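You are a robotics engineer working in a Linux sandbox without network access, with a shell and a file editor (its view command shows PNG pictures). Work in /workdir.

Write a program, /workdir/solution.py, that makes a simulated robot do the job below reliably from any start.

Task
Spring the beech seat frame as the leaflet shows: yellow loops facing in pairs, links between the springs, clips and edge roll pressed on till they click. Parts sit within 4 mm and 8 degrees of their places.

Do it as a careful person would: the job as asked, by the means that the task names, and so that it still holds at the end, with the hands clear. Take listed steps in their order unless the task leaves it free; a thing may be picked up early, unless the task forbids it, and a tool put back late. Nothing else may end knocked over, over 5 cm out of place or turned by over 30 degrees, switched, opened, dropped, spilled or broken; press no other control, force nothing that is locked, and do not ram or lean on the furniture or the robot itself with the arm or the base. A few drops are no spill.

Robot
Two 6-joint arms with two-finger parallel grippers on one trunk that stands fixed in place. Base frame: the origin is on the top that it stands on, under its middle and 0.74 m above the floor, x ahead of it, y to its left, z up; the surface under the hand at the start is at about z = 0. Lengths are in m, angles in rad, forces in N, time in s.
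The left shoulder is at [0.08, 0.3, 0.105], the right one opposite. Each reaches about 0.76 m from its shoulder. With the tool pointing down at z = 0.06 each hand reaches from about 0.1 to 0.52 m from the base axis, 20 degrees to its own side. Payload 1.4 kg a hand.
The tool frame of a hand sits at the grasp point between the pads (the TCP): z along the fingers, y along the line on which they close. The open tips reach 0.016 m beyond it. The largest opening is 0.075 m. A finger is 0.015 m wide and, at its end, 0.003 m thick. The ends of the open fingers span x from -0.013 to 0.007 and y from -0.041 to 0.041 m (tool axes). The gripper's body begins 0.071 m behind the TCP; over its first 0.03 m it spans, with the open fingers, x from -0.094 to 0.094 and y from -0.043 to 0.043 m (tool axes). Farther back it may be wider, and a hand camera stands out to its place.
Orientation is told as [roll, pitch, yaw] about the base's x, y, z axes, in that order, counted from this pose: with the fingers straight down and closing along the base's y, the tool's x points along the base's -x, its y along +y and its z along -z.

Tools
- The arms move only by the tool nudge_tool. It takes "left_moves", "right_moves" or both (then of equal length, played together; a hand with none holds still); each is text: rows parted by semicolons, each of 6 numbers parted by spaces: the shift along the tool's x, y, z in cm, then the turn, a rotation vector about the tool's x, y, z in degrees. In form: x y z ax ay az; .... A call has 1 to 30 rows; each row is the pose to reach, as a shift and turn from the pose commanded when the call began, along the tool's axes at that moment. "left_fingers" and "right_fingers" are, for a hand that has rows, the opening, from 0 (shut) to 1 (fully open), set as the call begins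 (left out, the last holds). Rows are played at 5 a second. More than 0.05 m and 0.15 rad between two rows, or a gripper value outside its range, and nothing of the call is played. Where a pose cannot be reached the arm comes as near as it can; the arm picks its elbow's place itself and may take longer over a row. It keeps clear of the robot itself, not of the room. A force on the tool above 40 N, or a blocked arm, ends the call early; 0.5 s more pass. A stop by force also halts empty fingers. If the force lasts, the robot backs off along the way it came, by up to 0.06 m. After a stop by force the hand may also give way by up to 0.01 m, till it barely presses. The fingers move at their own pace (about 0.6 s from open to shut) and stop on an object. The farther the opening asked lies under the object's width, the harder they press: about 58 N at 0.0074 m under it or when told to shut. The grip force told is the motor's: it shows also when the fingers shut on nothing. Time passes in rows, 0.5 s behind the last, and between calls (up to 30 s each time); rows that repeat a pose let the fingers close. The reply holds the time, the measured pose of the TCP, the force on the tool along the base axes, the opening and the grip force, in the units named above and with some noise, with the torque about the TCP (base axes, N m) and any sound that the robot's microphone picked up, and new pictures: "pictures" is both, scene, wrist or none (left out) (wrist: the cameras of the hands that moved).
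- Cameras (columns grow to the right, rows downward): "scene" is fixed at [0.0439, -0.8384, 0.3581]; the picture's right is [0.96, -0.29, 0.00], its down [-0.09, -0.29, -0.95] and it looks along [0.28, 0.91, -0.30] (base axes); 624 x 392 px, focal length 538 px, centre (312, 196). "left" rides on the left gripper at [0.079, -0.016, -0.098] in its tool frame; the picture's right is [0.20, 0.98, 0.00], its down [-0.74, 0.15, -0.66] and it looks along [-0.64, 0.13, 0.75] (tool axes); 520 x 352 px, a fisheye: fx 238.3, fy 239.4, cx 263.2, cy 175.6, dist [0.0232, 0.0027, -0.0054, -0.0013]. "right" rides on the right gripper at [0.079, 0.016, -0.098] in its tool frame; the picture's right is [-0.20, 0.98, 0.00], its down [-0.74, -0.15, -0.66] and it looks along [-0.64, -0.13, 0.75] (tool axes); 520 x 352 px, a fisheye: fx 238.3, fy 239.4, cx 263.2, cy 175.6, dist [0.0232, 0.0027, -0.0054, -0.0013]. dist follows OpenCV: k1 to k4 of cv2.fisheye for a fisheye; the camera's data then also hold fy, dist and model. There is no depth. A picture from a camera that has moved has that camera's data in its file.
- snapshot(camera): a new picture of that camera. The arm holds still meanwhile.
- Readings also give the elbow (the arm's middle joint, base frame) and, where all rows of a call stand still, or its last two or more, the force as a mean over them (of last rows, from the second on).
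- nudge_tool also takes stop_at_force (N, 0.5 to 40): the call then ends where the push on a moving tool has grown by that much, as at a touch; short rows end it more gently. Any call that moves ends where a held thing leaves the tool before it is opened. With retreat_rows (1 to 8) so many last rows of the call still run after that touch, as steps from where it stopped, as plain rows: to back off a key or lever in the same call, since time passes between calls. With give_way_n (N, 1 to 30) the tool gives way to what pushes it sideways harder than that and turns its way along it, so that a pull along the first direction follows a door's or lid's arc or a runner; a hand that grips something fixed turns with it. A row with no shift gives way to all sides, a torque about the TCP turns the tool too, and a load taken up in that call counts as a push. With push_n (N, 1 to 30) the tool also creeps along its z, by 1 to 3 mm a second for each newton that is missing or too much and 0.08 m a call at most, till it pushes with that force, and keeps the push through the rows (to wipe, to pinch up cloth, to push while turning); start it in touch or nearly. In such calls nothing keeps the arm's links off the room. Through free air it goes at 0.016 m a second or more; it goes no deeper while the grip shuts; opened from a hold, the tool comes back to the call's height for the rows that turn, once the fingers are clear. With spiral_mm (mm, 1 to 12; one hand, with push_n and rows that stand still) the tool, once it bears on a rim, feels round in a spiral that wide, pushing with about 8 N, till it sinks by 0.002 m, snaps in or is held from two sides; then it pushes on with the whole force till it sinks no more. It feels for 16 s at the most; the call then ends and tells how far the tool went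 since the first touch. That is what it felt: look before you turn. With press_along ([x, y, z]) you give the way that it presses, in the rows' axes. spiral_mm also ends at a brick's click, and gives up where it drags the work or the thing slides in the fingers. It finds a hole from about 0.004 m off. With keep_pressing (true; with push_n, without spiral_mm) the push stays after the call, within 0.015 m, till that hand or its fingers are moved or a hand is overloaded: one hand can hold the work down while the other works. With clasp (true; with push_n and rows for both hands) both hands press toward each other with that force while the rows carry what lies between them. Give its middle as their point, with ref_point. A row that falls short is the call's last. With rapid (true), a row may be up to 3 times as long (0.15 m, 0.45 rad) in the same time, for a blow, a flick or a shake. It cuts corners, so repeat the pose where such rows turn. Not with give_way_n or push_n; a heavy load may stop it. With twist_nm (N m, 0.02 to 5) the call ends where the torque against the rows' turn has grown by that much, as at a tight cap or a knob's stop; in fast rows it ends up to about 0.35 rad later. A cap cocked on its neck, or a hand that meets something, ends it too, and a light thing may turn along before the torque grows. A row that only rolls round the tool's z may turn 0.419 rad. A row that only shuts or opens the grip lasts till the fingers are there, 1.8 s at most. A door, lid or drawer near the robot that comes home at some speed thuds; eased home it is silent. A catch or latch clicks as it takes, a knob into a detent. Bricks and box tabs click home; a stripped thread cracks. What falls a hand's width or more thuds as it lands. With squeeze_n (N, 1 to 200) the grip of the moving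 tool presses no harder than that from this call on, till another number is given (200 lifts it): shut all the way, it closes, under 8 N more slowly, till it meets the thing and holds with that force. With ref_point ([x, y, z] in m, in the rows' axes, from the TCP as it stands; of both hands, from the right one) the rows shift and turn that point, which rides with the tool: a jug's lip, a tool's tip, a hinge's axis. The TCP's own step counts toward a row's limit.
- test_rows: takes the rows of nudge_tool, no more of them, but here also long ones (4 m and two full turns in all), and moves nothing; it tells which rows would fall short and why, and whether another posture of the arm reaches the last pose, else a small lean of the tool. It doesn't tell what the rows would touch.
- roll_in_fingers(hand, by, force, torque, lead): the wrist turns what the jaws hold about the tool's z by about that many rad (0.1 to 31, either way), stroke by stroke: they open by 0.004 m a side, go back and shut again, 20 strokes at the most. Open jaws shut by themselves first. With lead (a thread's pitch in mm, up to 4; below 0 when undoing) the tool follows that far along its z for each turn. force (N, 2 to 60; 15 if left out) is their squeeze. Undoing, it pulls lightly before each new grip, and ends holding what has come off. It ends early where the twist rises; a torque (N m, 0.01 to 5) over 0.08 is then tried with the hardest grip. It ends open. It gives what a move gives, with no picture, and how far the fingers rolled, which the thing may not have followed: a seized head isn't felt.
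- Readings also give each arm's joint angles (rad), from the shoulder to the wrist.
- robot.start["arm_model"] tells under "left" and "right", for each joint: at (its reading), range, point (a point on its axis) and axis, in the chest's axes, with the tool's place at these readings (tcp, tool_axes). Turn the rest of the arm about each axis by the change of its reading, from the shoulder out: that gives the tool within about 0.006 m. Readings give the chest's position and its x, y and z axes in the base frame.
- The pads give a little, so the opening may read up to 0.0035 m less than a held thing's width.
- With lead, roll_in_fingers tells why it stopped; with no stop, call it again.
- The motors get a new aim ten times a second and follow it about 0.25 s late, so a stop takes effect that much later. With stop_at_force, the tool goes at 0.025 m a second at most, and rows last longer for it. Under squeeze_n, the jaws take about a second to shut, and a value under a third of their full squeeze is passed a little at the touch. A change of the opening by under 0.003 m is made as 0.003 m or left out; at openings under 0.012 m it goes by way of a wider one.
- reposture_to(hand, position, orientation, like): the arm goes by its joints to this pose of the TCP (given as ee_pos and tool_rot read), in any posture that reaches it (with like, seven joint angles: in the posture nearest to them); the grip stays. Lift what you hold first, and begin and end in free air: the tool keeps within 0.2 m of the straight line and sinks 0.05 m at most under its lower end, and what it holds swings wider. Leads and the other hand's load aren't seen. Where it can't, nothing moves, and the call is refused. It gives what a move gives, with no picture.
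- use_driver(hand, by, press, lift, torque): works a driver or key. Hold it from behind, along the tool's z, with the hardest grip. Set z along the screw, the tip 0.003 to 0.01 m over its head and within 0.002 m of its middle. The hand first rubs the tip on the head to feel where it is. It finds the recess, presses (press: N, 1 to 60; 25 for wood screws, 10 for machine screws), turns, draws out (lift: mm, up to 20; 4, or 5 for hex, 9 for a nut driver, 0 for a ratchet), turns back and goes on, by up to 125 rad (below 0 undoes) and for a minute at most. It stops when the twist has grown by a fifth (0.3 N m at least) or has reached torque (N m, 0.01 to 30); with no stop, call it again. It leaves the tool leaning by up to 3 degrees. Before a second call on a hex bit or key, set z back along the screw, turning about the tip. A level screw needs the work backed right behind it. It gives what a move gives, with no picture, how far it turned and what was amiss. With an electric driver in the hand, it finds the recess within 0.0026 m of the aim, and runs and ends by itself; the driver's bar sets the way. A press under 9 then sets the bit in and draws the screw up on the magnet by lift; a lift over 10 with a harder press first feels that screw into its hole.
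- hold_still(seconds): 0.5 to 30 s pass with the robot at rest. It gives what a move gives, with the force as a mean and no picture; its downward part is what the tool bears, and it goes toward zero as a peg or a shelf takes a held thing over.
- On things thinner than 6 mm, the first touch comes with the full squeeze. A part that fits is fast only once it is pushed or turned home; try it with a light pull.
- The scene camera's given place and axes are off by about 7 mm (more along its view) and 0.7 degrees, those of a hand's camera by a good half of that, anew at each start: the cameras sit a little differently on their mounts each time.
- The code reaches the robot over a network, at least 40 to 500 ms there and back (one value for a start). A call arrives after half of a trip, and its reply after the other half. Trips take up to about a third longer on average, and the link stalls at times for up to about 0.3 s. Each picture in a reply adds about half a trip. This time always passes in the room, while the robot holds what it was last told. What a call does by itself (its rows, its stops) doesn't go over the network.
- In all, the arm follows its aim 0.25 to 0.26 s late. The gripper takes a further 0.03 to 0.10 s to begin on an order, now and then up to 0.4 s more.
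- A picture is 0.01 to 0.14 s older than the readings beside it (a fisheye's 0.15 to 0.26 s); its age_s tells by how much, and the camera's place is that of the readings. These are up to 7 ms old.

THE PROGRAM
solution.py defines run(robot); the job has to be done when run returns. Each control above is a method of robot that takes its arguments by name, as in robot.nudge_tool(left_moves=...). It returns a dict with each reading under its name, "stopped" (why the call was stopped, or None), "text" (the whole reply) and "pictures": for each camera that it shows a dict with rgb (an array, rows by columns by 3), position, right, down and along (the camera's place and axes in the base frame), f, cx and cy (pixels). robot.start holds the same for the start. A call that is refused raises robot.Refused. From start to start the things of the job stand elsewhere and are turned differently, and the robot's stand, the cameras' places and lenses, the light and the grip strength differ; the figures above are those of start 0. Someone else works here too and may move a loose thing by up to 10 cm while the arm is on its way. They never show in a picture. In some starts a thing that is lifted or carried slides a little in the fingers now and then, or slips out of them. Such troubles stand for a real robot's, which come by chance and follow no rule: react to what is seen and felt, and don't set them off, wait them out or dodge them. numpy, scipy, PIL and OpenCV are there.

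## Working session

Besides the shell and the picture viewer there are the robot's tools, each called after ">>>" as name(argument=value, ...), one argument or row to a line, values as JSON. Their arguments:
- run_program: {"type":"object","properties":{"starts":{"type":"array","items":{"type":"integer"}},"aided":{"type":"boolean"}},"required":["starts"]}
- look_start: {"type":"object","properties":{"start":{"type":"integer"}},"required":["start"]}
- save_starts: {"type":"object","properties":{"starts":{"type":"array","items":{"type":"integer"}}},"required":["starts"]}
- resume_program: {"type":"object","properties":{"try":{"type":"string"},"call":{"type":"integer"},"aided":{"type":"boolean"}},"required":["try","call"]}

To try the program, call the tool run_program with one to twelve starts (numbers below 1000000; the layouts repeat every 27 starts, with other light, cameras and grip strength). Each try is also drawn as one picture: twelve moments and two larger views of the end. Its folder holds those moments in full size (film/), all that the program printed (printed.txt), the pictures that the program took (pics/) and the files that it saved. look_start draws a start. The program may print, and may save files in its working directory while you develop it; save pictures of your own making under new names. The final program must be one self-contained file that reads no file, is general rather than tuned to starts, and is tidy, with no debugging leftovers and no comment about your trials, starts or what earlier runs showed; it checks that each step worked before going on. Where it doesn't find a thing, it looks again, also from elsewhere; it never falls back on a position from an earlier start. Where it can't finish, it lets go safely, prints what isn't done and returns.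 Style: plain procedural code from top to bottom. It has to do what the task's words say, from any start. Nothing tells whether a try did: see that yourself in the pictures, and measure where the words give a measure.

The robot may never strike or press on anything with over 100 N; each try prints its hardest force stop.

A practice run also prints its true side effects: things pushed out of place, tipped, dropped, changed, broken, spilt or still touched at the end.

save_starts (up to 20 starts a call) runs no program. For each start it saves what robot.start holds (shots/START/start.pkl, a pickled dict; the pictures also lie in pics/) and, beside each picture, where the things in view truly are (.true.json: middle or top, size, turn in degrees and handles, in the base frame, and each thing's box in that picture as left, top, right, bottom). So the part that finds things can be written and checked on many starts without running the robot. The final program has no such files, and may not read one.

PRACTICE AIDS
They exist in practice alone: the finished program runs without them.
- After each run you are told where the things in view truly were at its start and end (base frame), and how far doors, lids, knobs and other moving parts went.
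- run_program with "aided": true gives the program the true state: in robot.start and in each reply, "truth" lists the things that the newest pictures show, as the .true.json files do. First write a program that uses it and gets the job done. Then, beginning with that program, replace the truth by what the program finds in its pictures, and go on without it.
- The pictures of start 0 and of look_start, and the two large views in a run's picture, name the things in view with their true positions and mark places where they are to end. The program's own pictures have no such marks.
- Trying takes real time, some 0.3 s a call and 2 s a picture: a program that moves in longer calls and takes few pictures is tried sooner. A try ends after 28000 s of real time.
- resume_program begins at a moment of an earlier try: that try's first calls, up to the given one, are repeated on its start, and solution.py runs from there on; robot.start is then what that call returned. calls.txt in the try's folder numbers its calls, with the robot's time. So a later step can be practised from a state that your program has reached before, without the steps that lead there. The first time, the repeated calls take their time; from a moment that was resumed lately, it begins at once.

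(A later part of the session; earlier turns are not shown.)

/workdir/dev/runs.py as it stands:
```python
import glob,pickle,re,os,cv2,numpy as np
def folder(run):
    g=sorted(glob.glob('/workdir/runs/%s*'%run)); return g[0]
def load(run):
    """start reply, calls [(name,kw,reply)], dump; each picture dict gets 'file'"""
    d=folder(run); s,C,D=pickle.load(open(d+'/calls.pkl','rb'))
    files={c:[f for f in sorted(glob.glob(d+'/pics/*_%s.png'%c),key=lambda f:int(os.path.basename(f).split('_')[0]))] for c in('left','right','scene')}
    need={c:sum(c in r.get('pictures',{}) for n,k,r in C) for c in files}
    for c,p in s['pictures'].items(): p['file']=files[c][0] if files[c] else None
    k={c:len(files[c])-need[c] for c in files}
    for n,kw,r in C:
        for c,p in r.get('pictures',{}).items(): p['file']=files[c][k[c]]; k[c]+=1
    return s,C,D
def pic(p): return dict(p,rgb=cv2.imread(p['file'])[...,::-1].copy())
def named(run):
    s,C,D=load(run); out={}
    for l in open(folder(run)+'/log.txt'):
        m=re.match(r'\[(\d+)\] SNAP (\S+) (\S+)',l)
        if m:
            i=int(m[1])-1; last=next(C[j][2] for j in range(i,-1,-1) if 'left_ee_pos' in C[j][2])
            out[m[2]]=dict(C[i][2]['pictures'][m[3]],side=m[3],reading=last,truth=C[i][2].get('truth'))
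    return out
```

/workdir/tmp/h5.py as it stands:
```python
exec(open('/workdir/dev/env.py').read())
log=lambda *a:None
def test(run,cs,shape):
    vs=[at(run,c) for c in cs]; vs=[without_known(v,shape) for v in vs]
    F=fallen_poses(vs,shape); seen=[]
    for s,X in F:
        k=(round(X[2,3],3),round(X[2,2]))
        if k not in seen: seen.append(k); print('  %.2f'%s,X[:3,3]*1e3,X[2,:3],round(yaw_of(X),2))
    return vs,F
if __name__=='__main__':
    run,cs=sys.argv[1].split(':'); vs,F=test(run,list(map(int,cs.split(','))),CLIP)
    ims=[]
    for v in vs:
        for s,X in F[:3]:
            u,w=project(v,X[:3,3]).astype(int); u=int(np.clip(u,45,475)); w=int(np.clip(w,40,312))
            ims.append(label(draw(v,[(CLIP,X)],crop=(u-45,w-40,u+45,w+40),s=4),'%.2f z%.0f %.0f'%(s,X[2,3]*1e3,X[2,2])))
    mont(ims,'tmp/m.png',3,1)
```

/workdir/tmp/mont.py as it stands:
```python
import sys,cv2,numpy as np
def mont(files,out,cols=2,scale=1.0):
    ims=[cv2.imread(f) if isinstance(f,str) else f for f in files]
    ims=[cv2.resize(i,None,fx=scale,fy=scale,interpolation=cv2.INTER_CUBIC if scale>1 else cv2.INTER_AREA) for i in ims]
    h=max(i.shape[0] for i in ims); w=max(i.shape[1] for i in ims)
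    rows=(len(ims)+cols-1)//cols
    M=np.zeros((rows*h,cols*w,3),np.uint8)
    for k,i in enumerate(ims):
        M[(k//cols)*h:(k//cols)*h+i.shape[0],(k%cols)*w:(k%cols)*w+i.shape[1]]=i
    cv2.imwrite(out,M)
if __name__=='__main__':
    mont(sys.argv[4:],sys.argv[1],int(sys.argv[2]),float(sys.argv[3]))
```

```bash
cd /workdir; cat src/h_handle.py src/i_right.py src/z_main.py
```

```text
# ---------------------------------------------------------------- handling one part

PAD = shift(0, 0, 0.009)
OVER_ALL = 0.064
FEELERS = (0, 0, 0, 0, 0.002, -0.002, 0.0045, -0.0045, 0.007, -0.007)
PRESSES = (22, 29, 35, 41)


def holds(side, grasp):
    return -0.0045 < ARMS[side]['width'] - grasp['width'] < 0.002


def check_hold(part, view, sunk=False):
    """Bring the held part's pose in the hand up to date, also where it has slid. A clip's pins don't show once they have sunk."""
    shape, tool = bulk(part['shape']) if sunk else part['shape'], view['tool']
    tilt, guess = 0.05 if shape is SPRING else 0.008, tool @ part['gripped']
    firm = fit([view], shape, guess, (0.0015, 0.0005, 0.0007, tilt, 0.02, 0.008), neighbours(part), NARROW, tool @ PAD)
    slid = fit([view], shape, guess, (0.004, 0.0007, 0.004, 2 * tilt, 0.1, 0.015), neighbours(part), (16, *WIDE), tool @ PAD)
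    log('held', *[(round(float(f['share']), 2), int(f['seen']), (to_vector(inv(tool @ PAD) @ f['pose'] @ inv(part['gripped']) @ PAD) * 1e3).round(1).tolist()) for f in (firm, slid)][:1 + (slid['share'] > firm['share'] + 0.1)])  # dev
    if slid['share'] > max(firm['share'] + 0.2, 0.55) and slid['seen'] > firm['seen'] + 14:
        log('SLID')  # dev
        part['pose'] = part['gripped'] = inv(tool) @ slid['pose']
    elif firm['share'] > 0.4:
        part['pose'] = inv(tool) @ firm['pose']


def let_go(side, grasp):
    set_fingers(side, opening_for(grasp['width'], 0.009))
    lift(side)
    ARMS[side]['adrift'] = True


def shortfall(side, goal):
    """The shift and turn by which the pads have missed a goal."""
    return to_vector(inv(tool_now(side) @ PAD) @ goal @ PAD)


def shut_on(part, side, grasp, goal):
    """Shut the fingers at a goal on a part, and note how it sits between them; False where they don't hold it."""
    gripped = PAD @ from_vector(shortfall(side, goal) * (1, 0, 1, 0, 1, 0)) @ inv(PAD) @ inv(grasp['tool'])
    off = shortfall(side, goal)  # dev
    set_fingers(side, 0)
    log('GRIP', part['shape']['name'], side, 'off', (off * 1e3).round(1), 'width', ARMS[side]['width'])  # dev
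    if holds(side, grasp):
        part.update(rest=side, pose=gripped, gripped=gripped)
    return part['rest'] == side


def grip(part, side, grasp, skew=shift()):
    """Take hold of a part, which turns square between the fingers where they come askew; False where it isn't to be had that way."""
    planned, approach, width = where(part), skew @ grasp['tool'], grasp['width'] + 0.025 * length(to_vector(skew)[3:])
    roomy = clearance(heights_without(part), planned @ approach, finger_points(opening_for(width))) > 0.001
    hover, opening = shift(z=HOVER) @ planned @ approach, opening_for(width) if roomy else opening_for(width, TIGHT)
    if not travel(side, hover, True, opening=opening):
        return False
    learn_sag(side, hover)
    pose = relocate(part, look(side))
    if pose is None or apart(pose, planned) > 0.012 or abs(wrap(yaw_of(pose) - yaw_of(planned))) > 0.2:
        return False
    goal = pose @ approach
    if slide(side, shift(z=0.02) @ goal, goal, step=0.005) and length(shortfall(side, goal)[:3]) <= 0.006:
        if shut_on(part, side, grasp, goal):
            return True
        set_fingers(side, opening)
    log('BLOCKED', (shortfall(side, goal) * 1e3).round(1))  # dev
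    lift(side)
    return False


def misfit(shape, pose, target):
    """How far the part's ends stand from their places: sideways, and in height."""
    points = np.concatenate(solids(shape))
    ends = points[np.r_[points[:, :2].argmin(0), points[:, :2].argmax(0)]] * 0.7
    gaps = apply(pose, ends) - apply(target, ends)
    return length(gaps[:, :2]).max(), np.abs(gaps[:, 2]).max()


def in_seat(part, seat, slack=0.003):
    return min(max(misfit(part['shape'], part['pose'], pose)) for pose in alike(part['shape'], seat)) < slack


def centre(part, goal, lead):
    """Bring a held part, which has some play in its seat, to the middle of it by aiming off by the miss."""
    side = part['rest']
    for _ in range(4):
        miss = (goal - where(part))[:3, 3]
        log('CENTRE', (miss * 1e3).round(1))  # dev
        if length(miss[:2]) < 0.0011 and miss[2] > -0.0012:
            break
        lead = np.clip(lead + 0.7 * miss[:2], -0.005, 0.005)
        if not slide(side, shift(*lead, -0.0005) @ goal @ inv(part['pose']), step=0.003):
            return False
    return True


def insert(part, grasp, rest, seat):
    """Lower the held part into a seat on the frame or the board. Where it catches on the rim, aim off by the miss and feel for it."""
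    shape, side = part['shape'], part['rest']
    entry, lowest = shape['entry'], np.concatenate(solids(shape))[:, 2].min()
    feelers, hovering = list(FEELERS if shape is ROLL else FEELERS[:6]), None
    for attempt in range(len(feelers) + 4):
        target = base_pose(rest) @ seat
        if hovering is None or apart(target, hovering) > 0.015:
            hovering, aimed, lead = target, None, np.zeros(2)
            hover = shift(z=OVER_ALL - target[2, 3] - lowest) @ target @ inv(part['pose'])
            if attempt and effort([target], [grasp], heights_without(part))[SIDES.index(side)].min() > NEVER:
                return False
            if not travel(side, hover, True):
                return False
            learn_sag(side, hover)
        if not holds(side, grasp):
            return False
        view = look(side)
        base = sight_base(rest, view)
        if base is None:
            hovering = None
            if not find_base(rest):
                return False
            take_turn(side)
            continue
        target = base @ seat
        check_hold(part, view, where(part)[2, 3] < target[2, 3] + entry - 0.002)
        depth = target[2, 3] + entry - where(part)[2, 3]
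        log('ALIGN depth %.1f' % (depth * 1e3), (to_vector(inv(target) @ where(part)) * 1e3).round(1), (lead * 1e3).round(1))  # dev
        if aimed is not None:
            goal = min((target, aimed @ target), key=lambda pose: misfit(shape, where(part), pose)[0])
            if depth > min(0.004, 0.62 * entry) and misfit(shape, where(part), goal)[0] < max(0.0035, depth - 0.0025):
                miss = (goal - where(part))[:2, 3]
                home = shift(*np.clip(miss, -0.003, 0.003) - miss) @ goal @ inv(part['pose'])
                return slide(side, home, step=0.003) if shape['clicks'] else centre(part, target, lead)
            lead = np.clip(lead + 0.6 * (aimed @ target - where(part))[:2, 3], -0.004, 0.004)
        if not feelers:
            break
        if apart(target, hovering) <= 0.015:
            aimed = shift(*feelers.pop(0) * unit(view['tool'][:3, 0] * (1, 1, 0)))
            goal = shift(*lead) @ aimed @ target @ inv(part['pose'])
            rise = [shift(z=depth + 0.004) @ tool_now(side)] * int(depth > -0.003)
            slide(side, *rise, shift(z=entry + 0.004) @ goal, shift(z=max(entry - 0.008, -0.001)) @ goal, step=0.003)
    lift(side)
    return False


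def press(side, clicks):
    """Push the held part straight down, ever harder until more than so many clicks have been heard, then ease off."""
    arm, force = ARMS[side], 0
    start, lead = arm['command'], pushing(side, arm['q'], (tool_now(side) @ PAD)[:3, 3])
    for harder in PRESSES:
        if SESSION['clicks'] > clicks:
            break
        if not play(side, start + np.outer([*np.arange(harder, force, -4)[::-1], harder, harder], lead)):
            return anchor(side)
        log('PRESS', harder, SESSION['reply'].get(side + '_mean force'), 'z', round(tool_now(side)[2, 3] * 1e3, 1))  # dev
        force = harder
    play(side, np.linspace(arm['command'], arm['q'] - arm['sag'] + 2.5 * lead, 4)[1:])
    log('EASED', SESSION['reply'].get(side + '_force'), 'z', round(tool_now(side)[2, 3] * 1e3, 1))  # dev


def release(part, grasp, rest):
    """Leave the held part on the frame, the board or the table."""
    side = part['rest']
    part.update(rest=rest, pose=inv(base_pose(rest)) @ where(part))
    let_go(side, grasp)
    if rest == 'frame':
        doubt_frame(0.0007, 0.004)


def lay_down(part, grasp, place):
    """Set the held part down on the table; False where the place is no longer free."""
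    side = part['rest']
    if not travel(side, shift(z=0.04) @ place @ inv(part['pose'])) or not holds(side, grasp):
        return False
    view = look(side)
    check_hold(part, view)
    if not shows_bare(view, part['shape'], level(place)):
        log('NOT BARE')  # dev
        take_stock()
        take_turn(side)
        return False
    slide(side, shift(z=-0.002) @ place @ inv(part['pose']), step=0.005)
    if holds(side, grasp):
        release(part, grasp, 'table')
        part.update(pose=lying_like(part['pose'], place), sure=True, fallen=part['fallen'] or part['shape'] is CLIP)
    return part['rest'] == 'table'


def stops_for(part, heights, on_table=False):
    """Where a part can wait for another grasp: a clip in a free seat or slot for choice, anything else on the table."""
    if on_table or part['shape'] is not CLIP:
        return [('table', pose) for pose in free_places(part['shape'], heights)]
    places = [('frame', seat) for shape, seats in STEPS if shape is CLIP for seat in seats] + [('board', slot) for slot in SLOTS]
    taken = [where(clip) for clip in parts_of(CLIP) if clip is not part or part['rest'] != 'table']
    return [(rest, pose) for rest, place in places for pose in alike(CLIP, place)
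            if all(apart(other, base_pose(rest) @ place) > 0.035 for other in taken)]


def set_down(part, grasp, rest, pose):
    if rest == 'table':
        return lay_down(part, grasp, pose)
    if insert(part, grasp, rest, pose):
        release(part, grasp, rest)
    return part['rest'] == rest


def put_aside(part, grasp):
    """Get a part out of the hand that couldn't be brought where it should go. One that has slipped out is searched for."""
    side, heights = part['rest'], heights_without(part)
    for stops in filter(None, (stops_for(part, heights, on_table) for on_table in (False, True))):
        costs = effort([base_pose(rest) @ pose for rest, pose in stops], [grasp], heights)[SIDES.index(side), :, 0]
        for k in np.argsort(costs)[:2]:
            if holds(side, grasp) and costs[k] < NEVER and set_down(part, grasp, *stops[k]):
                return
    log('LOST', part['shape']['name'], where(part)[:3, 3], ARMS[side]['width'])  # dev
    last = where(part)
    if holds(side, grasp):
        slide(side, shift(z=-clearance(heights, last, footprint(part['shape'], 0))) @ tool_now(side), step=0.005)
    forget(part)
    let_go(side, grasp)
    search(part['shape'], last, True)


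# ---------------------------------------------------------------- righting a clip or link that has tumbled

STAND_OFF = shift(z=-0.07)


def end_grasps(shape):
    """Ways to hold a clip or link by its ends, from all round."""
    place, width, _ = shape['grips'][1]
    place = shift(z=-0.002) @ middle_of(shape) @ place
    return [dict(tool=place @ turn(1, lean) @ turn(2, half) @ TOOL_DOWN @ shift(-0.0014, 0, -0.013), width=width, penalty=0)
            for half in (0, np.pi) for lean in np.radians(np.arange(5, 360, 10))]


def top_grasps(shape):
    """Ways to take a clip or link from between the other hand's fingers."""
    top, width = shift(z=shape['pieces'][0][:, 2].max() + 0.003), shape['grips'][0][1]
    return [dict(tool=top @ turn(2, half) @ turn(1, lean) @ TOOL_DOWN @ shift(0.0035, 0, -0.0053), width=width, penalty=9 * lean ** 2)
            for half in (0, np.pi) for lean in np.radians(np.arange(-20, 21, 10))]


def meeting(part, grasp):
    """How well, from 0 to 1, the other hand can take the held part with this grasp and see it from above, and at which pose."""
    giver, taker, heights = part['rest'], opposite(part['rest']), np.maximum(heights_without(part), WORLD['unknown'])
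    best = shift(0.28, 0, 0.28)[None]
    for spread in ((0.04, 2), (0.02, 0.3), (0.015, 0.12)):
        poses = np.resize(best, (9000, 4, 4)) @ from_vectors(np.repeat(spread, 3) * RANDOM.normal(size=(9000, 6)))
        merits = [np.ones(len(poses)), -(poses @ grasp['tool'] @ ARMS[taker]['mount'])[:, 2, 2] / 0.7]
        for side, tools in ((giver, poses @ inv(part['pose'])), (taker, poses @ grasp['tool'])):
            spare = np.minimum(margin(side, tools), margin(side, tools @ STAND_OFF))
            merits += [spare / 0.3, 2 * MIRROR[side] * tools[:, 1, 2], clearance(heights, tools, HAND) / 0.1]
        merits = np.min(merits, axis=0)
        best = poses[np.argsort(-merits)[:30]]
    return merits.max(), best[0]


def turn_to(side, goal, **options):
    """Go to a pose by the joints, high up in free air."""
    return follow(side, list(np.linspace(ARMS[side]['q'], joints_for(side, goal), 9)[1:]), 0, **options)


def take_over(part, grasp):
    """Close in on a part that the other hand holds out, and shut the fingers on it; False where that fails."""
    side, pose = opposite(part['rest']), where(part)
    if not turn_to(side, pose @ grasp['tool'] @ STAND_OFF):
        return False
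    for gap, spread in ((0.025, (0.008, 0.05)), (0, (0.003, 0.05))):
        before = pose  # dev
        score, pose = hunt([look(side)], part['shape']['top'], pose, spread)
        log('SEEN', round(score, 2), (to_vector(inv(before) @ pose) * 1e3).round(1))  # dev
        if score < 0.5 or not slide(side, pose @ grasp['tool'] @ shift(z=-gap), step=0.005):
            return False
    return shut_on(part, side, grasp, pose @ grasp['tool'])


def hand_over(part, given, tops, costs):
    """Pass the held part to the other hand, which has these grasps to choose from; the grasp with which it is then held."""
    giver, taker, meetings = part['rest'], opposite(part['rest']), [meeting(part, grasp) for grasp in tops]
    best = np.argmin(costs - [10 * merit for merit, _ in meetings])
    log('MEETING', best, round(meetings[best][0], 2), to_vector(meetings[best][1]).round(2))  # dev
    raised = {side: from_polar(side, (0, 0.28, 0.22, 0, -0.35, 0)) for side in SIDES}
    travel(giver, raised[giver])
    travel(taker, raised[taker], opening=opening_for(tops[best]['width']))
    if turn_to(giver, meetings[best][1] @ inv(part['pose'])) and holds(giver, given):
        take_over(part, tops[best])
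    free, grasps = opposite(part['rest']), {giver: given, taker: tops[best]}
    set_fingers(free, opening_for(grasps[free]['width']))
    slide(free, tool_now(free) @ STAND_OFF, step=0.01, fade=(0,))
    for side in (free, part['rest']):
        turn_to(side, raised[side], fade=(0,))
        ARMS[side]['adrift'] = True
    park(free)
    return grasps[part['rest']]


def set_upright(part):
    """Take a part by its ends, pass it to the other hand, and set it down the right way up; False where it can't be taken.

    One that can't be passed on from where it lies is laid on a better place first.
    """
    shape, pose, heights = part['shape'], where(part), heights_without(part)
    tilt = unit(np.cross(pose[2, :3], (1, 0, 0))) * np.arcsin(pose[2, 0])
    skew = middle_of(shape) @ from_vector((0, 0, 0, *tilt)) @ inv(middle_of(shape))
    lie = inv(level(pose @ skew)) @ pose @ skew
    places = free_places(shape, heights, lie)
    ends, tops = end_grasps(shape), top_grasps(shape)
    onward = effort([base_pose(rest) @ stop for rest, stop in stops_for(part, heights)], tops, heights).min(1)[::-1]
    costs = effort([pose @ skew, *places], ends, heights) + [6 * (1 + (lie @ grasp['tool'])[2, 2]) for grasp in ends]
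    costs[:, 0] += RANDOM.uniform(0, 0.5, (2, len(ends)))
    passing = costs + onward.min(1)[:, None, None] + [NEVER * (grasp['tool'][2, 2] < 0.2) for grasp in ends]
    total = np.concatenate([passing[:, :1], 3 + costs[:, :1] + costs[:, 1:] + passing[:, 1:].min((0, 2))[:, None]], axis=1)
    arm, place, k = np.unravel_index(np.argmin(total), total.shape)
    side, grasp = SIDES[arm], ends[k]
    log('UPRIGHT', shape['name'], side, 'cost %.1f' % total.min(), 'relay' * bool(place), onward.min(1).round(1), 5 + 10 * (k % 36), k // 36, lie[2, :3].round(2))  # dev
    if total.min() > NEVER:
        return False
    take_turn(side)
    if grip(part, side, grasp, skew):
        lift(side)
        if place == 0 and holds(side, grasp):
            grasp = hand_over(part, grasp, tops, onward[arm])
        if not (part['rest'] == side and holds(side, grasp) and lay_down(part, grasp, places[total[arm, 1:, k].argmin()])):
            put_aside(part, grasp)
    return True


# ---------------------------------------------------------------- the job

SKEWS = (0, -0.2, 0.2, -0.4, 0.4)


def route(part, heights, seat, stops=()):
    """The best way to bring a part to a seat: directly, or else the first leg by way of one of the stops."""
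    ends, grasps = [('frame', pose) for pose in alike(part['shape'], seat)], part['grasps']
    places = ends + list(stops)
    skews = np.array(SKEWS if part['shape'] is LINK and part['rest'] == 'table' else SKEWS[:1])
    poses = [where(part) @ turn(2, skew) for skew in skews] + [base_pose(rest) @ pose for rest, pose in places]
    costs = effort(poses, grasps, heights)
    picks, costs = costs[:, :len(skews)], costs[:, len(skews):]
    picks += np.abs(skews)[:, None] * [8 if grasp['width'] < 0.03 else 8 * NEVER for grasp in grasps]
    total = costs + (picks.min(1) + part['shunned'])[:, None]
    onward = (costs[:, len(ends):] + costs[:, :len(ends)].min(1, keepdims=True)).min((0, 2))
    total[:, len(ends):] += 2.5 + (onward + [2 * cramped(pose) * (rest == 'table') for rest, pose in stops])[:, None]
    arm, place, grasp = np.unravel_index(np.argmin(total), total.shape)
    return dict(cost=total.min(), side=SIDES[arm], grasp=grasps[grasp], place=places[place], direct=place < len(ends),
                skew=turn(2, skews[picks[arm, :, grasp].argmin()]))


def next_move(shape, seats):
    """Which part goes to which of these seats next, and how, or None. One that is on its way comes first, then the most awkward."""
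    parts = unseated(shape)
    maps = [heights_without(part) for part in parts]
    ways = [[route(part, heights, seat) for seat in seats] for part, heights in zip(parts, maps)]
    costs = np.reshape([min(way['cost'], 6) - 20 * (seat is part.get('bound') or part['fallen'])
                        for part, row in zip(parts, ways) for way, seat in zip(row, seats)], (len(parts), len(seats)))
    for k, n in sorted(zip(*linear_sum_assignment(costs)), key=lambda pair: (costs[pair] > -10, -costs[pair])):
        way = ways[k][n]
        if way['cost'] > (NEVER if 'bound' in parts[k] else 3):
            way = route(parts[k], maps[k], seats[n], stops_for(parts[k], maps[k]))
        if way['cost'] < NEVER:
            return parts[k], seats[n], way
    return None


def shun(part, side, grasp):
    """Make a grasp that has failed, and those much like it, less attractive."""
    gaps = [to_vector(inv(grasp['tool']) @ other['tool']) * (15, 15, 15, 1, 1, 1) for other in part['grasps']]
    part['shunned'][SIDES.index(side)] += length(gaps) < 0.3


def hardship(shape, seats, frame):
    """With the frame at this pose, how awkward the worst of these seats is to get at; NEVER where no loose part can be taken."""
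    parts, places = loose(shape), [frame @ pose for seat in seats for pose in alike(shape, seat)]
    others = [(part['shape'], frame @ part['pose'] if part['rest'] == 'frame' else where(part))
              for part in PARTS if 'seat' in part or part['shape'] is not shape]
    heights = relief([(FRAME, frame), (BOARD, WORLD['board'])] + others)
    costs = effort(places + [where(part) for part in parts], grasps_of(shape), heights).min((0, 2))
    return costs[:len(places)].reshape(len(seats), -1).min(1).max() + NEVER * (min(costs[len(places):], default=0) > NEVER)


def draw_frame(shape, seats):
    """Where the hands can hardly get at these seats or their parts, draw the frame a little way over the table by a side rail."""
    now, grasps = frame_pose(), grasps_of(FRAME)
    worst = hardship(shape, seats, now)
    if worst < 5:
        return
    others = relief([(BOARD, WORLD['board'])] + [(part['shape'], where(part)) for part in PARTS if part['rest'] != 'frame'])
    places = [shift(*step) @ now for reach in (0.04, 0.075) for step in ring(0, 0, 0, reach)]
    extras = [3 * hardship(shape, seats, place) + 100 * (apart(place, now) - 0.04)
              if clearance(np.maximum(others, WORLD['unknown']), place, footprint(FRAME, 0)) >= 0 else NEVER for place in places]
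    costs = effort(places, grasps, others) + effort([now], grasps, relief([(BOARD, WORLD['board'])] + things())) + np.c_[extras]
    arm, place, grasp = np.unravel_index(np.argmin(costs), costs.shape)
    side, frame = SIDES[arm], dict(shape=FRAME, pose=np.eye(4), rest='frame')
    log('DRAW FRAME', worst, side, costs.min(), (places[place] - now)[:2, 3])  # dev
    if costs.min() < min(3 * worst, NEVER):
        take_turn(side)
        if grip(frame, side, grasps[grasp]):
            slide(side, places[place] @ inv(frame['pose']))
            BELIEF['mean'][-3:-1] = where(frame)[:2, 3]
            doubt_frame(0.01, 0.1)
            let_go(side, grasps[grasp])
            find_base('frame')


def advance(part, seat, way):
    """Bring a part into a seat, or a stage nearer to it. A clip or the roll is home only with a click that no pop has undone."""
    shape, side, grasp, (rest, pose) = part['shape'], way['side'], way['grasp'], way['place']
    log('=====', shape['name'], side, 'cost %.1f' % way['cost'], way['direct'], 'width', grasp['width'], 'lean %.0f' % np.degrees(np.arcsin(-grasp['tool'][2, 0])), 'at', (grasp['tool'] @ PAD)[:2, 3].round(2), to_vector(where(part))[[0, 1, 5]].round(3), seat[:2, 3], 'SKEW' * bool(way['skew'][0, 1]))  # dev
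    assert SESSION['reply']['time'] < 2500  # dev
    take_turn(side)
    if not grip(part, side, grasp, way['skew']):
        log('GRIP FAILED')  # dev
        return shun(part, side, grasp)
    part['bound'] = seat
    lift(side)
    clicks = SESSION['clicks']
    if not (holds(side, grasp) and (insert if way['direct'] else set_down)(part, grasp, rest, pose)):
        log('PLACING FAILED')  # dev
        shun(part, side, grasp)
        return put_aside(part, grasp)
    if way['direct']:
        if shape['clicks']:
            press(side, clicks)
        release(part, grasp, 'frame')
        if shape['clicks'] and SESSION['clicks'] > clicks:
            part.update(seat=seat, pose=pose)
        elif relocate(part, look(side)) is not None and in_seat(part, seat) and not shape['clicks']:
            part.update(seat=seat)
        else:
            log('NOT HOME')  # dev
            shun(part, side, grasp)


def open_seats(seats):
    return [seat for seat in seats if not any(part.get('seat') is seat for part in PARTS)]


def review(shape, rest):
    """Look over the parts of a shape on the board or on the frame; one that has been knocked out of its seat is to be done again."""
    parts = [part for part in parts_of(shape) if part['rest'] == rest]
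    sight = find_base(rest) if parts else None
    for part in parts if sight else ():
        if refit(part, *sight) is not None and 'seat' in part and not in_seat(part, part['seat'], 0.004):
            log('REOPENED', shape['name'], part['seat'][:2, 3])  # dev
            del part['seat']


def click_missing():
    return SESSION['clicks'] < sum('seat' in part and part['shape']['clicks'] for part in PARTS)


def fill(shape, seats):
    """Do one step of the leaflet; False where it can't be finished."""
    if not open_seats(seats):
        return True
    if shape is CLIP:
        review(CLIP, 'board')
    stuck = 0
    for attempt in range(2 * len(seats) + 8):
        if not open_seats(seats) or stuck == 3:
            break
        if (attempt == 0 or stuck) and len(parts_of(shape)) < shape['count']:
            search(shape, where(unseated(shape)[0]) if unseated(shape) else frame_pose(), stuck == 2)
        for part in loose(shape):
            part['sure'] &= shape is not ROLL and not stuck
        make_sure(shape)
        if any(set_upright(part) for part in loose(shape) if part['pose'][2, 2] < (0.95 if stuck else 0.6)):
            continue
        if attempt == 0 or stuck:
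            draw_frame(shape, open_seats(seats))
        move = next_move(shape, open_seats(seats))
        stuck = 0 if move else stuck + 1
        if move:
            advance(*move)
        else:  # dev
            log('STUCK')  # dev
    return not open_seats(seats)


def renew_clips():
    """While a pop has been heard that no click has made up for, pull the clips out and press them in again, one by one."""
    for clip in parts_of(CLIP):
        if click_missing() and 'seat' in clip:
            log('AGAIN', clip['seat'][:2, 3])  # dev
            fill(CLIP, [clip.pop('seat')])


def follow_leaflet():
    """Do the steps in turn. After each, look its parts over and mend what has come undone before going on."""
    for count, (shape, seats) in enumerate(STEPS, 1):
        if not fill(shape, seats):
            return
        if shape is not CLIP:
            review(SPRING if shape is SPRING else LINK, 'frame')
        renew_clips()
        if not all(fill(*step) for step in STEPS[:count]):
            return


def report():
    for shape, seats in STEPS:
        for seat in open_seats(seats):
            print(f"Not done: the {shape['name']} at x = {seat[0, 3]:.3f}, y = {seat[1, 3]:.3f} on the frame.")
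    if click_missing():
        print('Not done: a clip or the edge roll was heard to come loose and has not clicked in again.')


def run(robot):
    SESSION['robot'] = robot
    note(robot.start)
    for side in SIDES:
        find_mount(side, robot.start['pictures'][side])
        anchor(side)
    if get_bearings():
        follow_leaflet()
    for side in SIDES:
        park(side)
    report()
```

```bash
cd /workdir; for a in 055_start215:140,142 053_start1:191,193 053_start13:177,179 ; do echo == $a; python3 tmp/h5.py $a; done; python3 tmp/h5.py 055_start215:140,142 >/dev/null; grep -h -n "FALLEN" runs/05[1-5]*/log.txt | cut -c1-200 | head -80
```

```text
== 055_start215:140,142
  0.73 [ 253.84 -291.68   32.  ] [ 0.  0. -1.] 0.68
  0.63 [ 253.88 -291.55   20.  ] [0. 0. 1.] 0.66
  0.55 [ 250.03 -285.78   27.91] [0. 1. 0.] 0.67
  0.36 [ 261.97 -290.66   14.  ] [0. 0. 1.] 0.77
  0.30 [ 269.01 -274.78   12.  ] [ 0.  0. -1.] 0.97
  0.30 [ 250.49 -278.74   34.  ] [0. 0. 1.] 0.68
  0.29 [ 263.59 -271.34    7.91] [0. 1. 0.] 0.79
== 053_start1:191,193
  0.83 [ 343.99 -116.67   12.  ] [ 0.  0. -1.] 0.53
  0.59 [ 342.21 -113.04    7.91] [0. 1. 0.] 0.43
  0.47 [ 334.81 -117.55   14.  ] [0. 0. 1.] 0.49
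  0.31 [ 320.94 -119.52   34.  ] [0. 0. 1.] 0.36
  0.07 [215.01  97.67  46.  ] [0. 0. 1.] 2.38
== 053_start13:177,179
  0.90 [276.95 -36.58  12.  ] [ 0.  0. -1.] 0.33
  0.66 [274.79 -31.23   7.91] [0. 1. 0.] 0.37
  0.64 [267.83 -37.95  14.  ] [0. 0. 1.] 0.28
  0.18 [333.92  24.58  46.  ] [0. 0. 1.] 2.18
47:[55] FALLEN clip 0.93 0.9 [ 0.2302 -0.1153  0.0079] [0. 1. 0.] -1.46 0.86 [ 0.2298 -0.1154  0.0088] [ 0.03  1.   -0.04]
76:[111] FALLEN clip 0.94 0.92 [ 0.5234 -0.3524  0.0079] [0. 1. 0.] -2.21 0.91 [ 0.524  -0.3534  0.006 ] [-0.01  1.    0.  ]
46:[55] FALLEN clip 0.9 0.87 [ 0.3291 -0.4215  0.0079] [0. 1. 0.] -1.01 0.87 [ 0.3292 -0.4218  0.008 ] [-0.05  1.   -0.01]
70:[110] FALLEN clip 0.93 0.9 [ 0.349  -0.4127  0.0079] [0. 1. 0.] -0.83 0.9 [ 0.3484 -0.4133  0.0088] [-0.    1.    0.02]
81:[144] FALLEN clip 0.93 0.89 [ 0.3512 -0.4102  0.0079] [0. 1. 0.] -0.85 0.89 [ 0.3506 -0.4106  0.0085] [-0.01  1.    0.01]
46:[56] FALLEN clip 0.94 0.92 [ 0.5063 -0.2904  0.0079] [0. 1. 0.] -1.52 0.89 [ 0.5055 -0.2906  0.009 ] [-0.04  1.   -0.05]
81:[125] FALLEN link 0.95 0.87 [ 0.5262 -0.2669  0.0089] [0. 1. 0.] -1.79 0.92 [ 0.5261 -0.267   0.0086] [ 0.01  1.   -0.08]
104:[189] FALLEN clip 0.93 0.91 [ 0.4362 -0.2805  0.0079] [0. 1. 0.] -0.4 0.91 [ 0.436  -0.281   0.0076] [ 0.01 -1.    0.02]
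46:[56] FALLEN clip 0.9 0.88 [ 0.3999 -0.464   0.0079] [0. 1. 0.] -2.62 0.64 [ 0.3978 -0.4593  0.0015] [-0.01  0.23  0.97]
79:[123] FALLEN link 0.93 0.88 [ 0.5185 -0.396   0.0089] [0. 1. 0.] -1.63 0.9 [ 0.5199 -0.3961  0.0052] [-0.02  1.   -0.01]
100:[182] FALLEN clip 0.92 0.92 [ 0.38   -0.3235  0.0079] [0. 1. 0.] -2.11 0.91 [ 0.3802 -0.3236  0.0071] [0.   1.   0.05]
46:[55] FALLEN clip 0.94 0.9 [ 0.2931 -0.3692  0.0079] [0. 1. 0.] -1.99 0.89 [ 0.2926 -0.3698  0.0083] [ 0.03  1.   -0.02]
75:[112] FALLEN link 0.93 0.91 [ 0.3866 -0.3     0.0089] [0. 1. 0.] -0.61 0.78 [ 0.3819 -0.3064  0.0189] [ 0.04  0.25 -0.97]
93:[161] FALLEN clip 0.95 0.93 [ 0.4211 -0.4548  0.0079] [0. 1. 0.] -2.14 0.92 [ 0.4194 -0.4534  0.0101] [-0.01  1.   -0.02]
48:[55] FALLEN clip 0.93 0.89 [ 0.3679 -0.2354  0.0079] [0. 1. 0.] -1.24 0.89 [ 0.3672 -0.2356  0.0075] [0.   1.   0.08]
79:[111] FALLEN link 0.94 0.93 [ 0.3947 -0.0681  0.0089] [0. 1. 0.] -0.58 0.93 [ 0.3943 -0.0677  0.0089] [-0.  1. -0.]
99:[163] FALLEN clip 0.88 0.91 [ 0.3551 -0.251   0.0079] [0. 1. 0.] -2.88 0.89 [ 0.3547 -0.2509  0.0074] [0.01 1.   0.02]
162:[193] FALLEN clip 0.75 0.83 [ 0.344  -0.1167  0.012 ] [ 0.  0. -1.] 0.53 0.84 [ 0.3446 -0.1167  0.011 ] [-0.02 -0.02 -1.  ]
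236:[299] FALLEN clip 0.71 0.72 [0.3568 0.2855 0.0079] [0. 1. 0.] -2.96 0.75 [0.3566 0.2853 0.0081] [-0.    1.    0.02]
286:[359] FALLEN clip 0.8 0.52 [0.3549 0.2864 0.012 ] [ 0.  0. -1.] 0.1 0.73 [0.3567 0.2843 0.0086] [-0.03 -1.   -0.07]
292:[367] FALLEN clip 0.81 0.45 [0.3603 0.2838 0.0079] [0. 1. 0.] 1.73 0.69 [0.3561 0.2848 0.0088] [ 0.01  1.   -0.02]
159:[179] FALLEN clip 0.85 0.9 [ 0.277  -0.0366  0.012 ] [ 0.  0. -1.] 0.33 0.9 [ 0.2764 -0.0361  0.0125] [-0.01  0.05 -1.  ]
258:[320] FALLEN clip 0.88 0.85 [ 0.3665 -0.2475  0.02  ] [0. 0. 1.] -0.1 0.8 [ 0.3671 -0.2467  0.0193] [-0.04  0.18  0.98]
464:[463] FALLEN link 0.76 0.49 [ 0.2992 -0.0459  0.    ] [0. 0. 1.] 1.12 0.76 [ 0.2785 -0.0548  0.0279] [ 0.5   0.78 -0.38]
474:[471] FALLEN link 0.84 0.68 [ 0.2999 -0.0586  0.    ] [0. 0. 1.] 0.89 0.81 [ 0.2804 -0.0589  0.035 ] [ 0.5   0.48 -0.72]
484:[479] FALLEN link 0.83 0.67 [ 0.2992 -0.0574  0.    ] [0. 0. 1.] 0.92 0.82 [ 0.2933 -0.0485  0.0138] [ 0.5  -0.24  0.83]
141:[162] FALLEN clip 0.94 0.92 [ 0.3172 -0.0684  0.012 ] [ 0.  0. -1.] 2.69 0.91 [ 0.3167 -0.0683  0.0127] [ 0.01  0.02 -1.  ]
210:[266] FALLEN clip 0.47 0.85 [0.3087 0.0749 0.044 ] [ 0.  0. -1.] 0.31 0.88 [0.3092 0.0747 0.0439] [ 0.03  0.03 -1.  ]
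262:[325] FALLEN clip 0.85 0.81 [0.3086 0.075  0.044 ] [ 0.  0. -1.] 0.32 0.82 [0.3094 0.075  0.0432] [-0.03  0.05 -1.  ]
267:[331] FALLEN clip 0.79 0.78 [0.3098 0.0754 0.032 ] [0. 0. 1.] 0.34 0.66 [0.3097 0.0769 0.0423] [ 0.27 -0.36 -0.89]
136:[148] FALLEN clip 0.7 0.31 [0.4379 0.019  0.014 ] [0. 0. 1.] 1.36 0.45 [0.4316 0.0162 0.0263] [-0.38 -0.74 -0.56]
137:[154] FALLEN clip 0.85 0.54 [0.3558 0.1075 0.012 ] [ 0.  0. -1.] 0.33 0.8 [0.3541 0.112  0.0074] [-0.    1.   -0.05]
182:[208] FALLEN clip 0.84 0.85 [ 0.3136 -0.1596  0.014 ] [0. 0. 1.] 0.01 0.86 [ 0.3139 -0.1596  0.0134] [0.   0.02 1.  ]
245:[285] FALLEN clip 0.54 0.58 [0.3547 0.1132 0.0079] [0. 1. 0.] 0.26 0.84 [0.3551 0.1142 0.0076] [-0.03  1.   -0.02]
250:[293] FALLEN clip 0.49 0.28 [0.3439 0.1389 0.012 ] [ 0.  0. -1.] 0.49 0.51 [0.3551 0.1088 0.0137] [ 0.16 -0.21 -0.96]
251:[299] FALLEN clip 0.45 0.47 [0.6406 0.1494 0.0079] [0. 1. 0.] 2.6 0.38 [0.6584 0.1524 0.0009] [0.37 0.92 0.1 ]
252:[305] FALLEN clip 0.77 0.34 [0.2796 0.0744 0.0079] [0. 1. 0.] -2.37 0.42 [0.2652 0.0967 0.015 ] [ 0.02  0.64 -0.77]
253:[313] FALLEN clip 0.86 0.36 [0.3503 0.1187 0.012 ] [ 0.  0. -1.] -0.03 0.8 [0.3546 0.1137 0.0079] [-0.04  1.   -0.05]
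154:[195] FALLEN clip 0.77 0.86 [ 0.3207 -0.1584  0.0079] [0. 1. 0.] 0.39 0.87 [ 0.3204 -0.1581  0.0086] [-0.01  1.   -0.05]
256:[306] FALLEN clip 0.45 0.32 [0.3829 0.2254 0.014 ] [0. 0. 1.] 0.81 0.47 [0.3848 0.2199 0.0263] [0.84 0.54 0.1 ]
257:[312] FALLEN clip 0.49 0.44 [0.5249 0.1733 0.012 ] [ 0.  0. -1.] 2.1 0.51 [0.5366 0.1755 0.0024] [ 0.75 -0.22  0.62]
258:[318] FALLEN clip 0.46 0.36 [0.5045 0.1907 0.014 ] [0. 0. 1.] -0.03 0.4 [0.5116 0.1912 0.0097] [0.4  0.5  0.77]
260:[326] FALLEN clip 0.69 0.34 [0.4271 0.0454 0.014 ] [0. 0. 1.] -0.02 0.38 [0.4276 0.0396 0.018 ] [-0.54 -0.79  0.29]
345:[447] FALLEN clip 0.94 0.87 [ 0.3881 -0.0574  0.014 ] [0. 0. 1.] 1.49 0.87 [ 0.3876 -0.0574  0.0147] [ 0.01 -0.01  1.  ]
346:[456] FALLEN clip 0.58 0.62 [0.3919 0.225  0.032 ] [0. 0. 1.] 1.3 0.71 [0.3888 0.2266 0.0349] [0.1  0.4  0.91]
408:[533] FALLEN clip 0.57 0.65 [0.3837 0.2291 0.0399] [0. 1. 0.] 1.22 0.75 [0.3871 0.2275 0.037 ] [0.07 0.82 0.57]
418:[551] FALLEN clip 0.67 0.6 [0.3755 0.2069 0.046 ] [0. 0. 1.] 1.35 0.71 [0.3717 0.2167 0.0379] [0.01 0.92 0.38]
425:[569] FALLEN clip 0.91 0.87 [0.3007 0.5217 0.0079] [0. 1. 0.] 1.94 0.87 [0.3003 0.5214 0.008 ] [ 0.    1.   -0.02]
490:[671] FALLEN link 0.66 0.51 [ 0.2479 -0.0537  0.    ] [0. 0. 1.] 1.12 0.93 [ 0.242  -0.0498  0.0201] [ 0.68 -0.47  0.56]
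523:[708] FALLEN link 0.94 0.94 [ 0.3391 -0.2104  0.0089] [0. 1. 0.] -0.82 0.93 [ 0.3389 -0.2105  0.0083] [-0.01  1.    0.03]
142:[154] FALLEN clip 0.52 0.44 [ 0.384 -0.291  0.014] [0. 0. 1.] 2.34 0.75 [ 0.3865 -0.291   0.0158] [ 1.   -0.    0.01]
182:[204] FALLEN clip 0.89 0.9 [ 0.2812 -0.4771  0.034 ] [0. 0. 1.] 2.66 0.79 [ 0.2818 -0.476   0.0452] [-0.06  0.26 -0.96]
242:[274] FALLEN clip 0.45 0.46 [ 0.3871 -0.291   0.014 ] [0. 0. 1.] 1.15 0.77 [ 0.3869 -0.291   0.0159] [ 1. -0. -0.]
248:[282] FALLEN clip 0.61 0.31 [ 0.3282 -0.3001  0.014 ] [0. 0. 1.] -0.0 0.39 [ 0.3482 -0.2994  0.0205] [-0.38  0.48  0.79]
249:[290] FALLEN clip 0.59 0.3 [ 0.4737 -0.2609  0.012 ] [ 0.  0. -1.] 1.66 0.42 [ 0.4636 -0.2648  0.0121] [ 0.52  0.85 -0.09]
250:[296] FALLEN clip 0.63 0.32 [ 0.3811 -0.3085  0.0079] [0. 1. 0.] 0.48 0.66 [ 0.3868 -0.2912  0.0159] [-1.   -0.03  0.01]
119:[142] FALLEN clip 0.86 0.73 [ 0.2538 -0.2917  0.032 ] [ 0.  0. -1.] 0.68 0.67 [ 0.2517 -0.2866  0.0348] [ 0.04 -0.35 -0.94]
193:[220] FALLEN clip 0.52 0.46 [0.2136 0.1563 0.046 ] [0. 0. 1.] 0.44 0.52 [0.2179 0.1589 0.0365] [ 0.19 -0.09  0.98]
197:[226] FALLEN clip 0.52 0.37 [0.2471 0.1699 0.014 ] [0. 0. 1.] 0.82 0.44 [0.2333 0.1619 0.0321] [-0.68  0.53 -0.51]
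```

View /workdir/tmp/m.png

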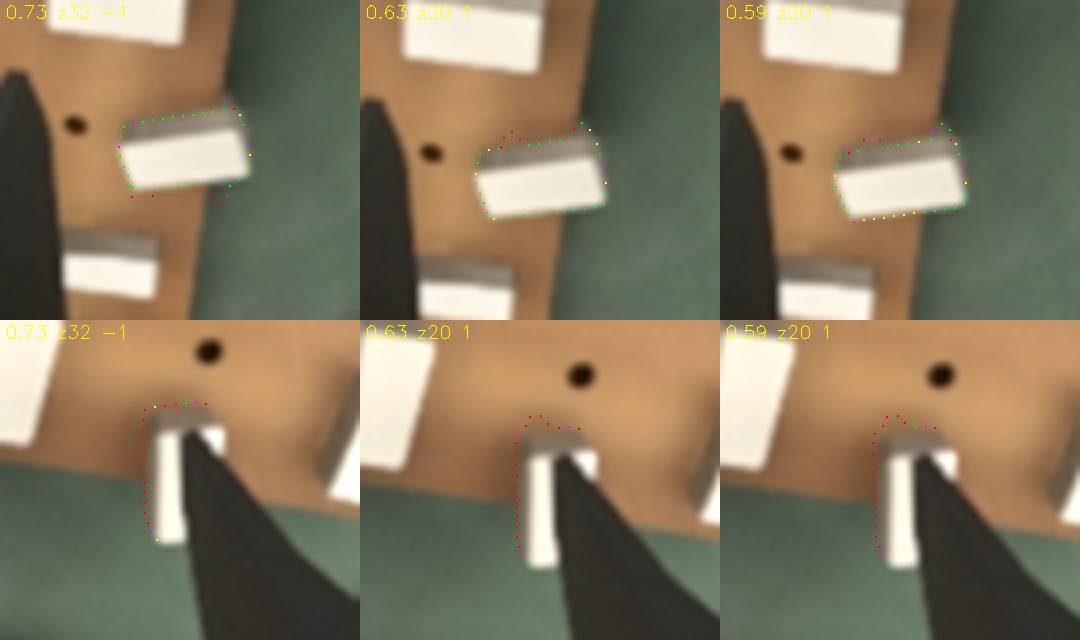

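```bash
cd /workdir; cat dev/env.py; cat tmp/an.py; ls runs/055_start215 | head; ls runs/055_start215/pics | head -70 | tr '\n' ' '
```

```text
import sys,glob,pickle,os,time
sys.path.insert(0,'/workdir/dev'); sys.path.insert(0,'/workdir/tmp')
for _f in sorted(glob.glob('/workdir/src/*.py')): exec(compile(open(_f).read(),_f,'exec'))
from mont import mont
import runs
np.set_printoptions(precision=2,suppress=True,linewidth=200)
def read_pose(r,side):
    pose=shift(*r[side+'_ee_pos']); pose[:3,:3]=Rotation.from_euler('xyz',r[side+'_tool_rot']).as_matrix(); return pose@TOOL_DOWN
def old(run):
    out={}
    for n,c,r,l in pickle.load(open(f'/workdir/runs/{run}/log.pkl','rb')):
        if c!='both': out[n]=dict(r['pictures'][c],side=c,reading=l,truth=r.get('truth'))
    return out
def draw(view,items,crop=(0,0,520,352),s=2,edges=True,gamma=1):
    im=(view['rgb'][crop[1]:crop[3],crop[0]:crop[2],::-1]/255)**gamma*255
    im=cv2.resize(im.astype(np.uint8),None,fx=s,fy=s,interpolation=cv2.INTER_CUBIC)
    for it in items:
        shape,pose=it[:2]; clear=clear_pixels(view,it[2] if len(it)>2 else ())
        P,px,n,c=edge_model(view,shape,pose,clear,True)
        if len(P)<3: continue
        o,w=find_edges(view,px,n,c,2,clear)
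        for p,oo,ww in zip(px,o,w):
            u,v=np.round((p-crop[:2]+.5)*s-.5).astype(int)
            col=(0,255,0) if ww>0.3 and abs(oo)<0.5 else (0,255,255) if ww>0.3 and abs(oo)<1 else (255,0,255) if ww>0.3 else (0,0,255)
            if 0<=u<im.shape[1]-1 and 0<=v<im.shape[0]-1: im[v:v+1+(s>1.4),u:u+1+(s>1.4)]=col
    return im
def mount_of(p,width=0.075):
    M=inv(read_pose(p['reading'],p['side']))@camera_pose(p); v=make_view(p,M); v['blind']=blank(v); v['blind'][245:]=1
    X=fit([v],finger_shape(width),np.eye(4),[.004]*3+[.004]*3,reaches=(16,12,9,6,4,3,2,2),about=M)['pose']; return inv(X)@M
def start_pic(st,h): return dict(st['pictures'][h],side=h,reading=st)
def tview(p,M,T=None):
    T=read_pose(p['reading'],p['side']) if T is None else T
    v=make_view(p,T@M); v['tool']=T; v['blind']=blind_spot(v,T,p['reading'][p['side']+'_grip_width']); return v
def shapefit(make,x,items,sig,reaches=(4,3,2,2,2,2),spread=[.004]*3+[.05]*3):
    """items: [view,pose,covers]; x in mm"""
    from scipy.spatial import cKDTree
    x=np.array(x,float); n=len(x)
    def res(v,X,x,E):
        P,px,nn,c=edge_model(v,make(x*1e-3),X,np.ones((352,520),np.uint8),True); i=cKDTree(px).query(E)[1]; return ((E-px[i])*nn[i]).sum(1)
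    for reach in reaches:
        N=n+6*len(items); H=np.eye(N)*1e-9; g=np.zeros(N); R=[]
        for k,(v,X,cov) in enumerate(items):
            cl=clear_pixels(v,cov); P,px,nn,c=edge_model(v,make(x*1e-3),X,cl,True); o,w=find_edges(v,px,nn,c,reach,cl); E=(px+nn*o[:,None])[w>0.4]
            sl=slice(n+6*k,n+6*k+6); H[sl,sl]+=np.diag(1/np.array(spread)**2)
            if len(E)<10: continue
            r=res(v,X,x,E); J=np.zeros((len(r),N)); R.append(r)
            for j in range(n): d=np.eye(n)[j]*0.3; J[:,j]=(res(v,X,x+d,E)-res(v,X,x-d,E))/0.6
            for j in range(6): d=np.eye(6)[j]*(3e-4 if j<3 else 5e-3); J[:,n+6*k+j]=(res(v,X@from_vector(d),x,E)-res(v,X@from_vector(-d),x,E))/2/d[j]
            w=1/(1+(r/(reach/4))**2); H+=J.T*w@J; g-=J.T*w@r
        H[:n,:n]+=np.diag(1/np.array(sig,float)**2); d=np.linalg.solve(H,g); x=x+d[:n]
        for k,it in enumerate(items): it[1]=it[1]@from_vector(d[n+6*k:n+6*k+6])
    print('fit',x,'+-',np.sqrt(np.diag(np.linalg.inv(H))[:n]),'res',np.median(np.abs(np.concatenate(R)))); return x
def recentre(v,X,mid,colour,rad=45):
    c=project(v,apply(X,np.array(mid))); yy,xx=np.indices((352,520))
    for _ in range(4):
        m=(v['colours'][colour]>0.6)&(np.hypot(xx-c[0],yy-c[1])<rad)&(v['blind']==0); c=np.array([xx[m].mean(),yy[m].mean()])
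    import cam
    d=v['camera'][:3,:3]@cam.ray_c(dict(f=v['focal'][0],fy=v['focal'][1],cx=v['centre'][0],cy=v['centre'][1],dist=v['dist']),c)
    p=apply(X,np.array(mid)); e=v['camera'][:3,3]; return shift(*(e+d*length(p-e)-p))@X

def log(*a): print(*a)
def setup(st):
    for h in SIDES:
        p=start_pic(st,h); p=p if 'rgb' in p else runs.pic(p)
        ARMS[h]['nominal']=inv(read_pose(st,h))@camera_pose(p); ARMS[h]['mount']=mount_of(p)
def cview(p):
    h=p['side']; v=make_view(p,None); v.update(side=h,q=inverse(h,camera_pose(p)@inv(ARMS[h]['nominal']))); aim(v)
    v['blind']=blind_spot(v,v['tool'],p['reading'][h+'_grip_width']); return v
SH={S['name']:S for S in(SPRING,CLIP,LINK,ROLL)}
_R={}
def at(run,call):
    """restore the program's state at the snapshot numbered call (as in log.txt) and give its view"""
    if run not in _R: _R[run]=runs.load(run)
    s,C,D=_R[run]; i,(B,A,P,b)=[x for x in D['views'] if x[0]<=call][-1]
    import copy; B,A,P=copy.deepcopy((B,A,P))
    BELIEF.update(B); WORLD.update(board=b,unknown=D['unknown']); PARTS[:]=[dict(p,shape=SH[p['shape']]) for p in P]
    for h in SIDES: ARMS[h].update(A[h])
    side=C[i-1][1]['camera']; p=runs.pic(C[i-1][2]['pictures'][side])
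    class R:
        def snapshot(s,camera): return dict(pictures={side:p})
    SESSION['robot']=R(); v=look(side); v['call']=i; return v
def label(im,t): cv2.putText(im,str(t),(5,18),0,0.6,(0,255,255),1); return im
import json,glob,numpy as np,collections
n=0
for d in sorted(glob.glob('shots/*')):
    th={}
    for f in glob.glob(d+'/**/*.true.json',recursive=True):
        t=json.load(open(f)); t=t if isinstance(t,list) else t.get('things',t)
        for x in t: th[x['name'],tuple(x.get('middle') or x.get('top') or x.get('centre'))]=x
    cl=[x for (k,_),x in th.items() if k=='spring clip']
    if not n: print(cl[:1])
    n+=1
    key=[k for k in cl[0] if 'turn' in k][0] if cl else None
    a=[x[key] for x in cl]
    if a and np.ptp((np.array(a)-a[0]+90)%180)>2: print(d,a)
print(n)
calls.pkl
calls.txt
film
film.png
log.txt
pics
printed.txt
solution.py
000_left.json 000_left.png 000_right.json 000_right.png 000_scene.json 000_scene.png 005_left.json 005_left.png 008_right.json 008_right.png 010_left.json 010_left.png 013_right.json 013_right.png 015_left.json 015_left.png 018_right.json 018_right.png 020_left.json 020_left.png 023_right.json 023_right.png 026_left.json 026_left.png 028_right.json 028_right.png 033_left.json 033_left.png 035_left.json 035_left.png 038_left.json 038_left.png 043_right.json 043_right.png 045_right.json 045_right.png 048_right.json 048_right.png 054_left.json 054_left.png 057_left.json 057_left.png 063_left.json 063_left.png 066_left.json 066_left.png 073_left.json 073_left.png 078_left.json 078_left.png 084_left.json 084_left.png 086_left.json 086_left.png 091_left.json 091_left.png 096_left.json 096_left.png 098_left.json 098_left.png 104_left.json 104_left.png 114_left.json 114_left.png 121_left.json 121_left.png 124_left.json 124_left.png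 128_left.json 128_left.png 
```

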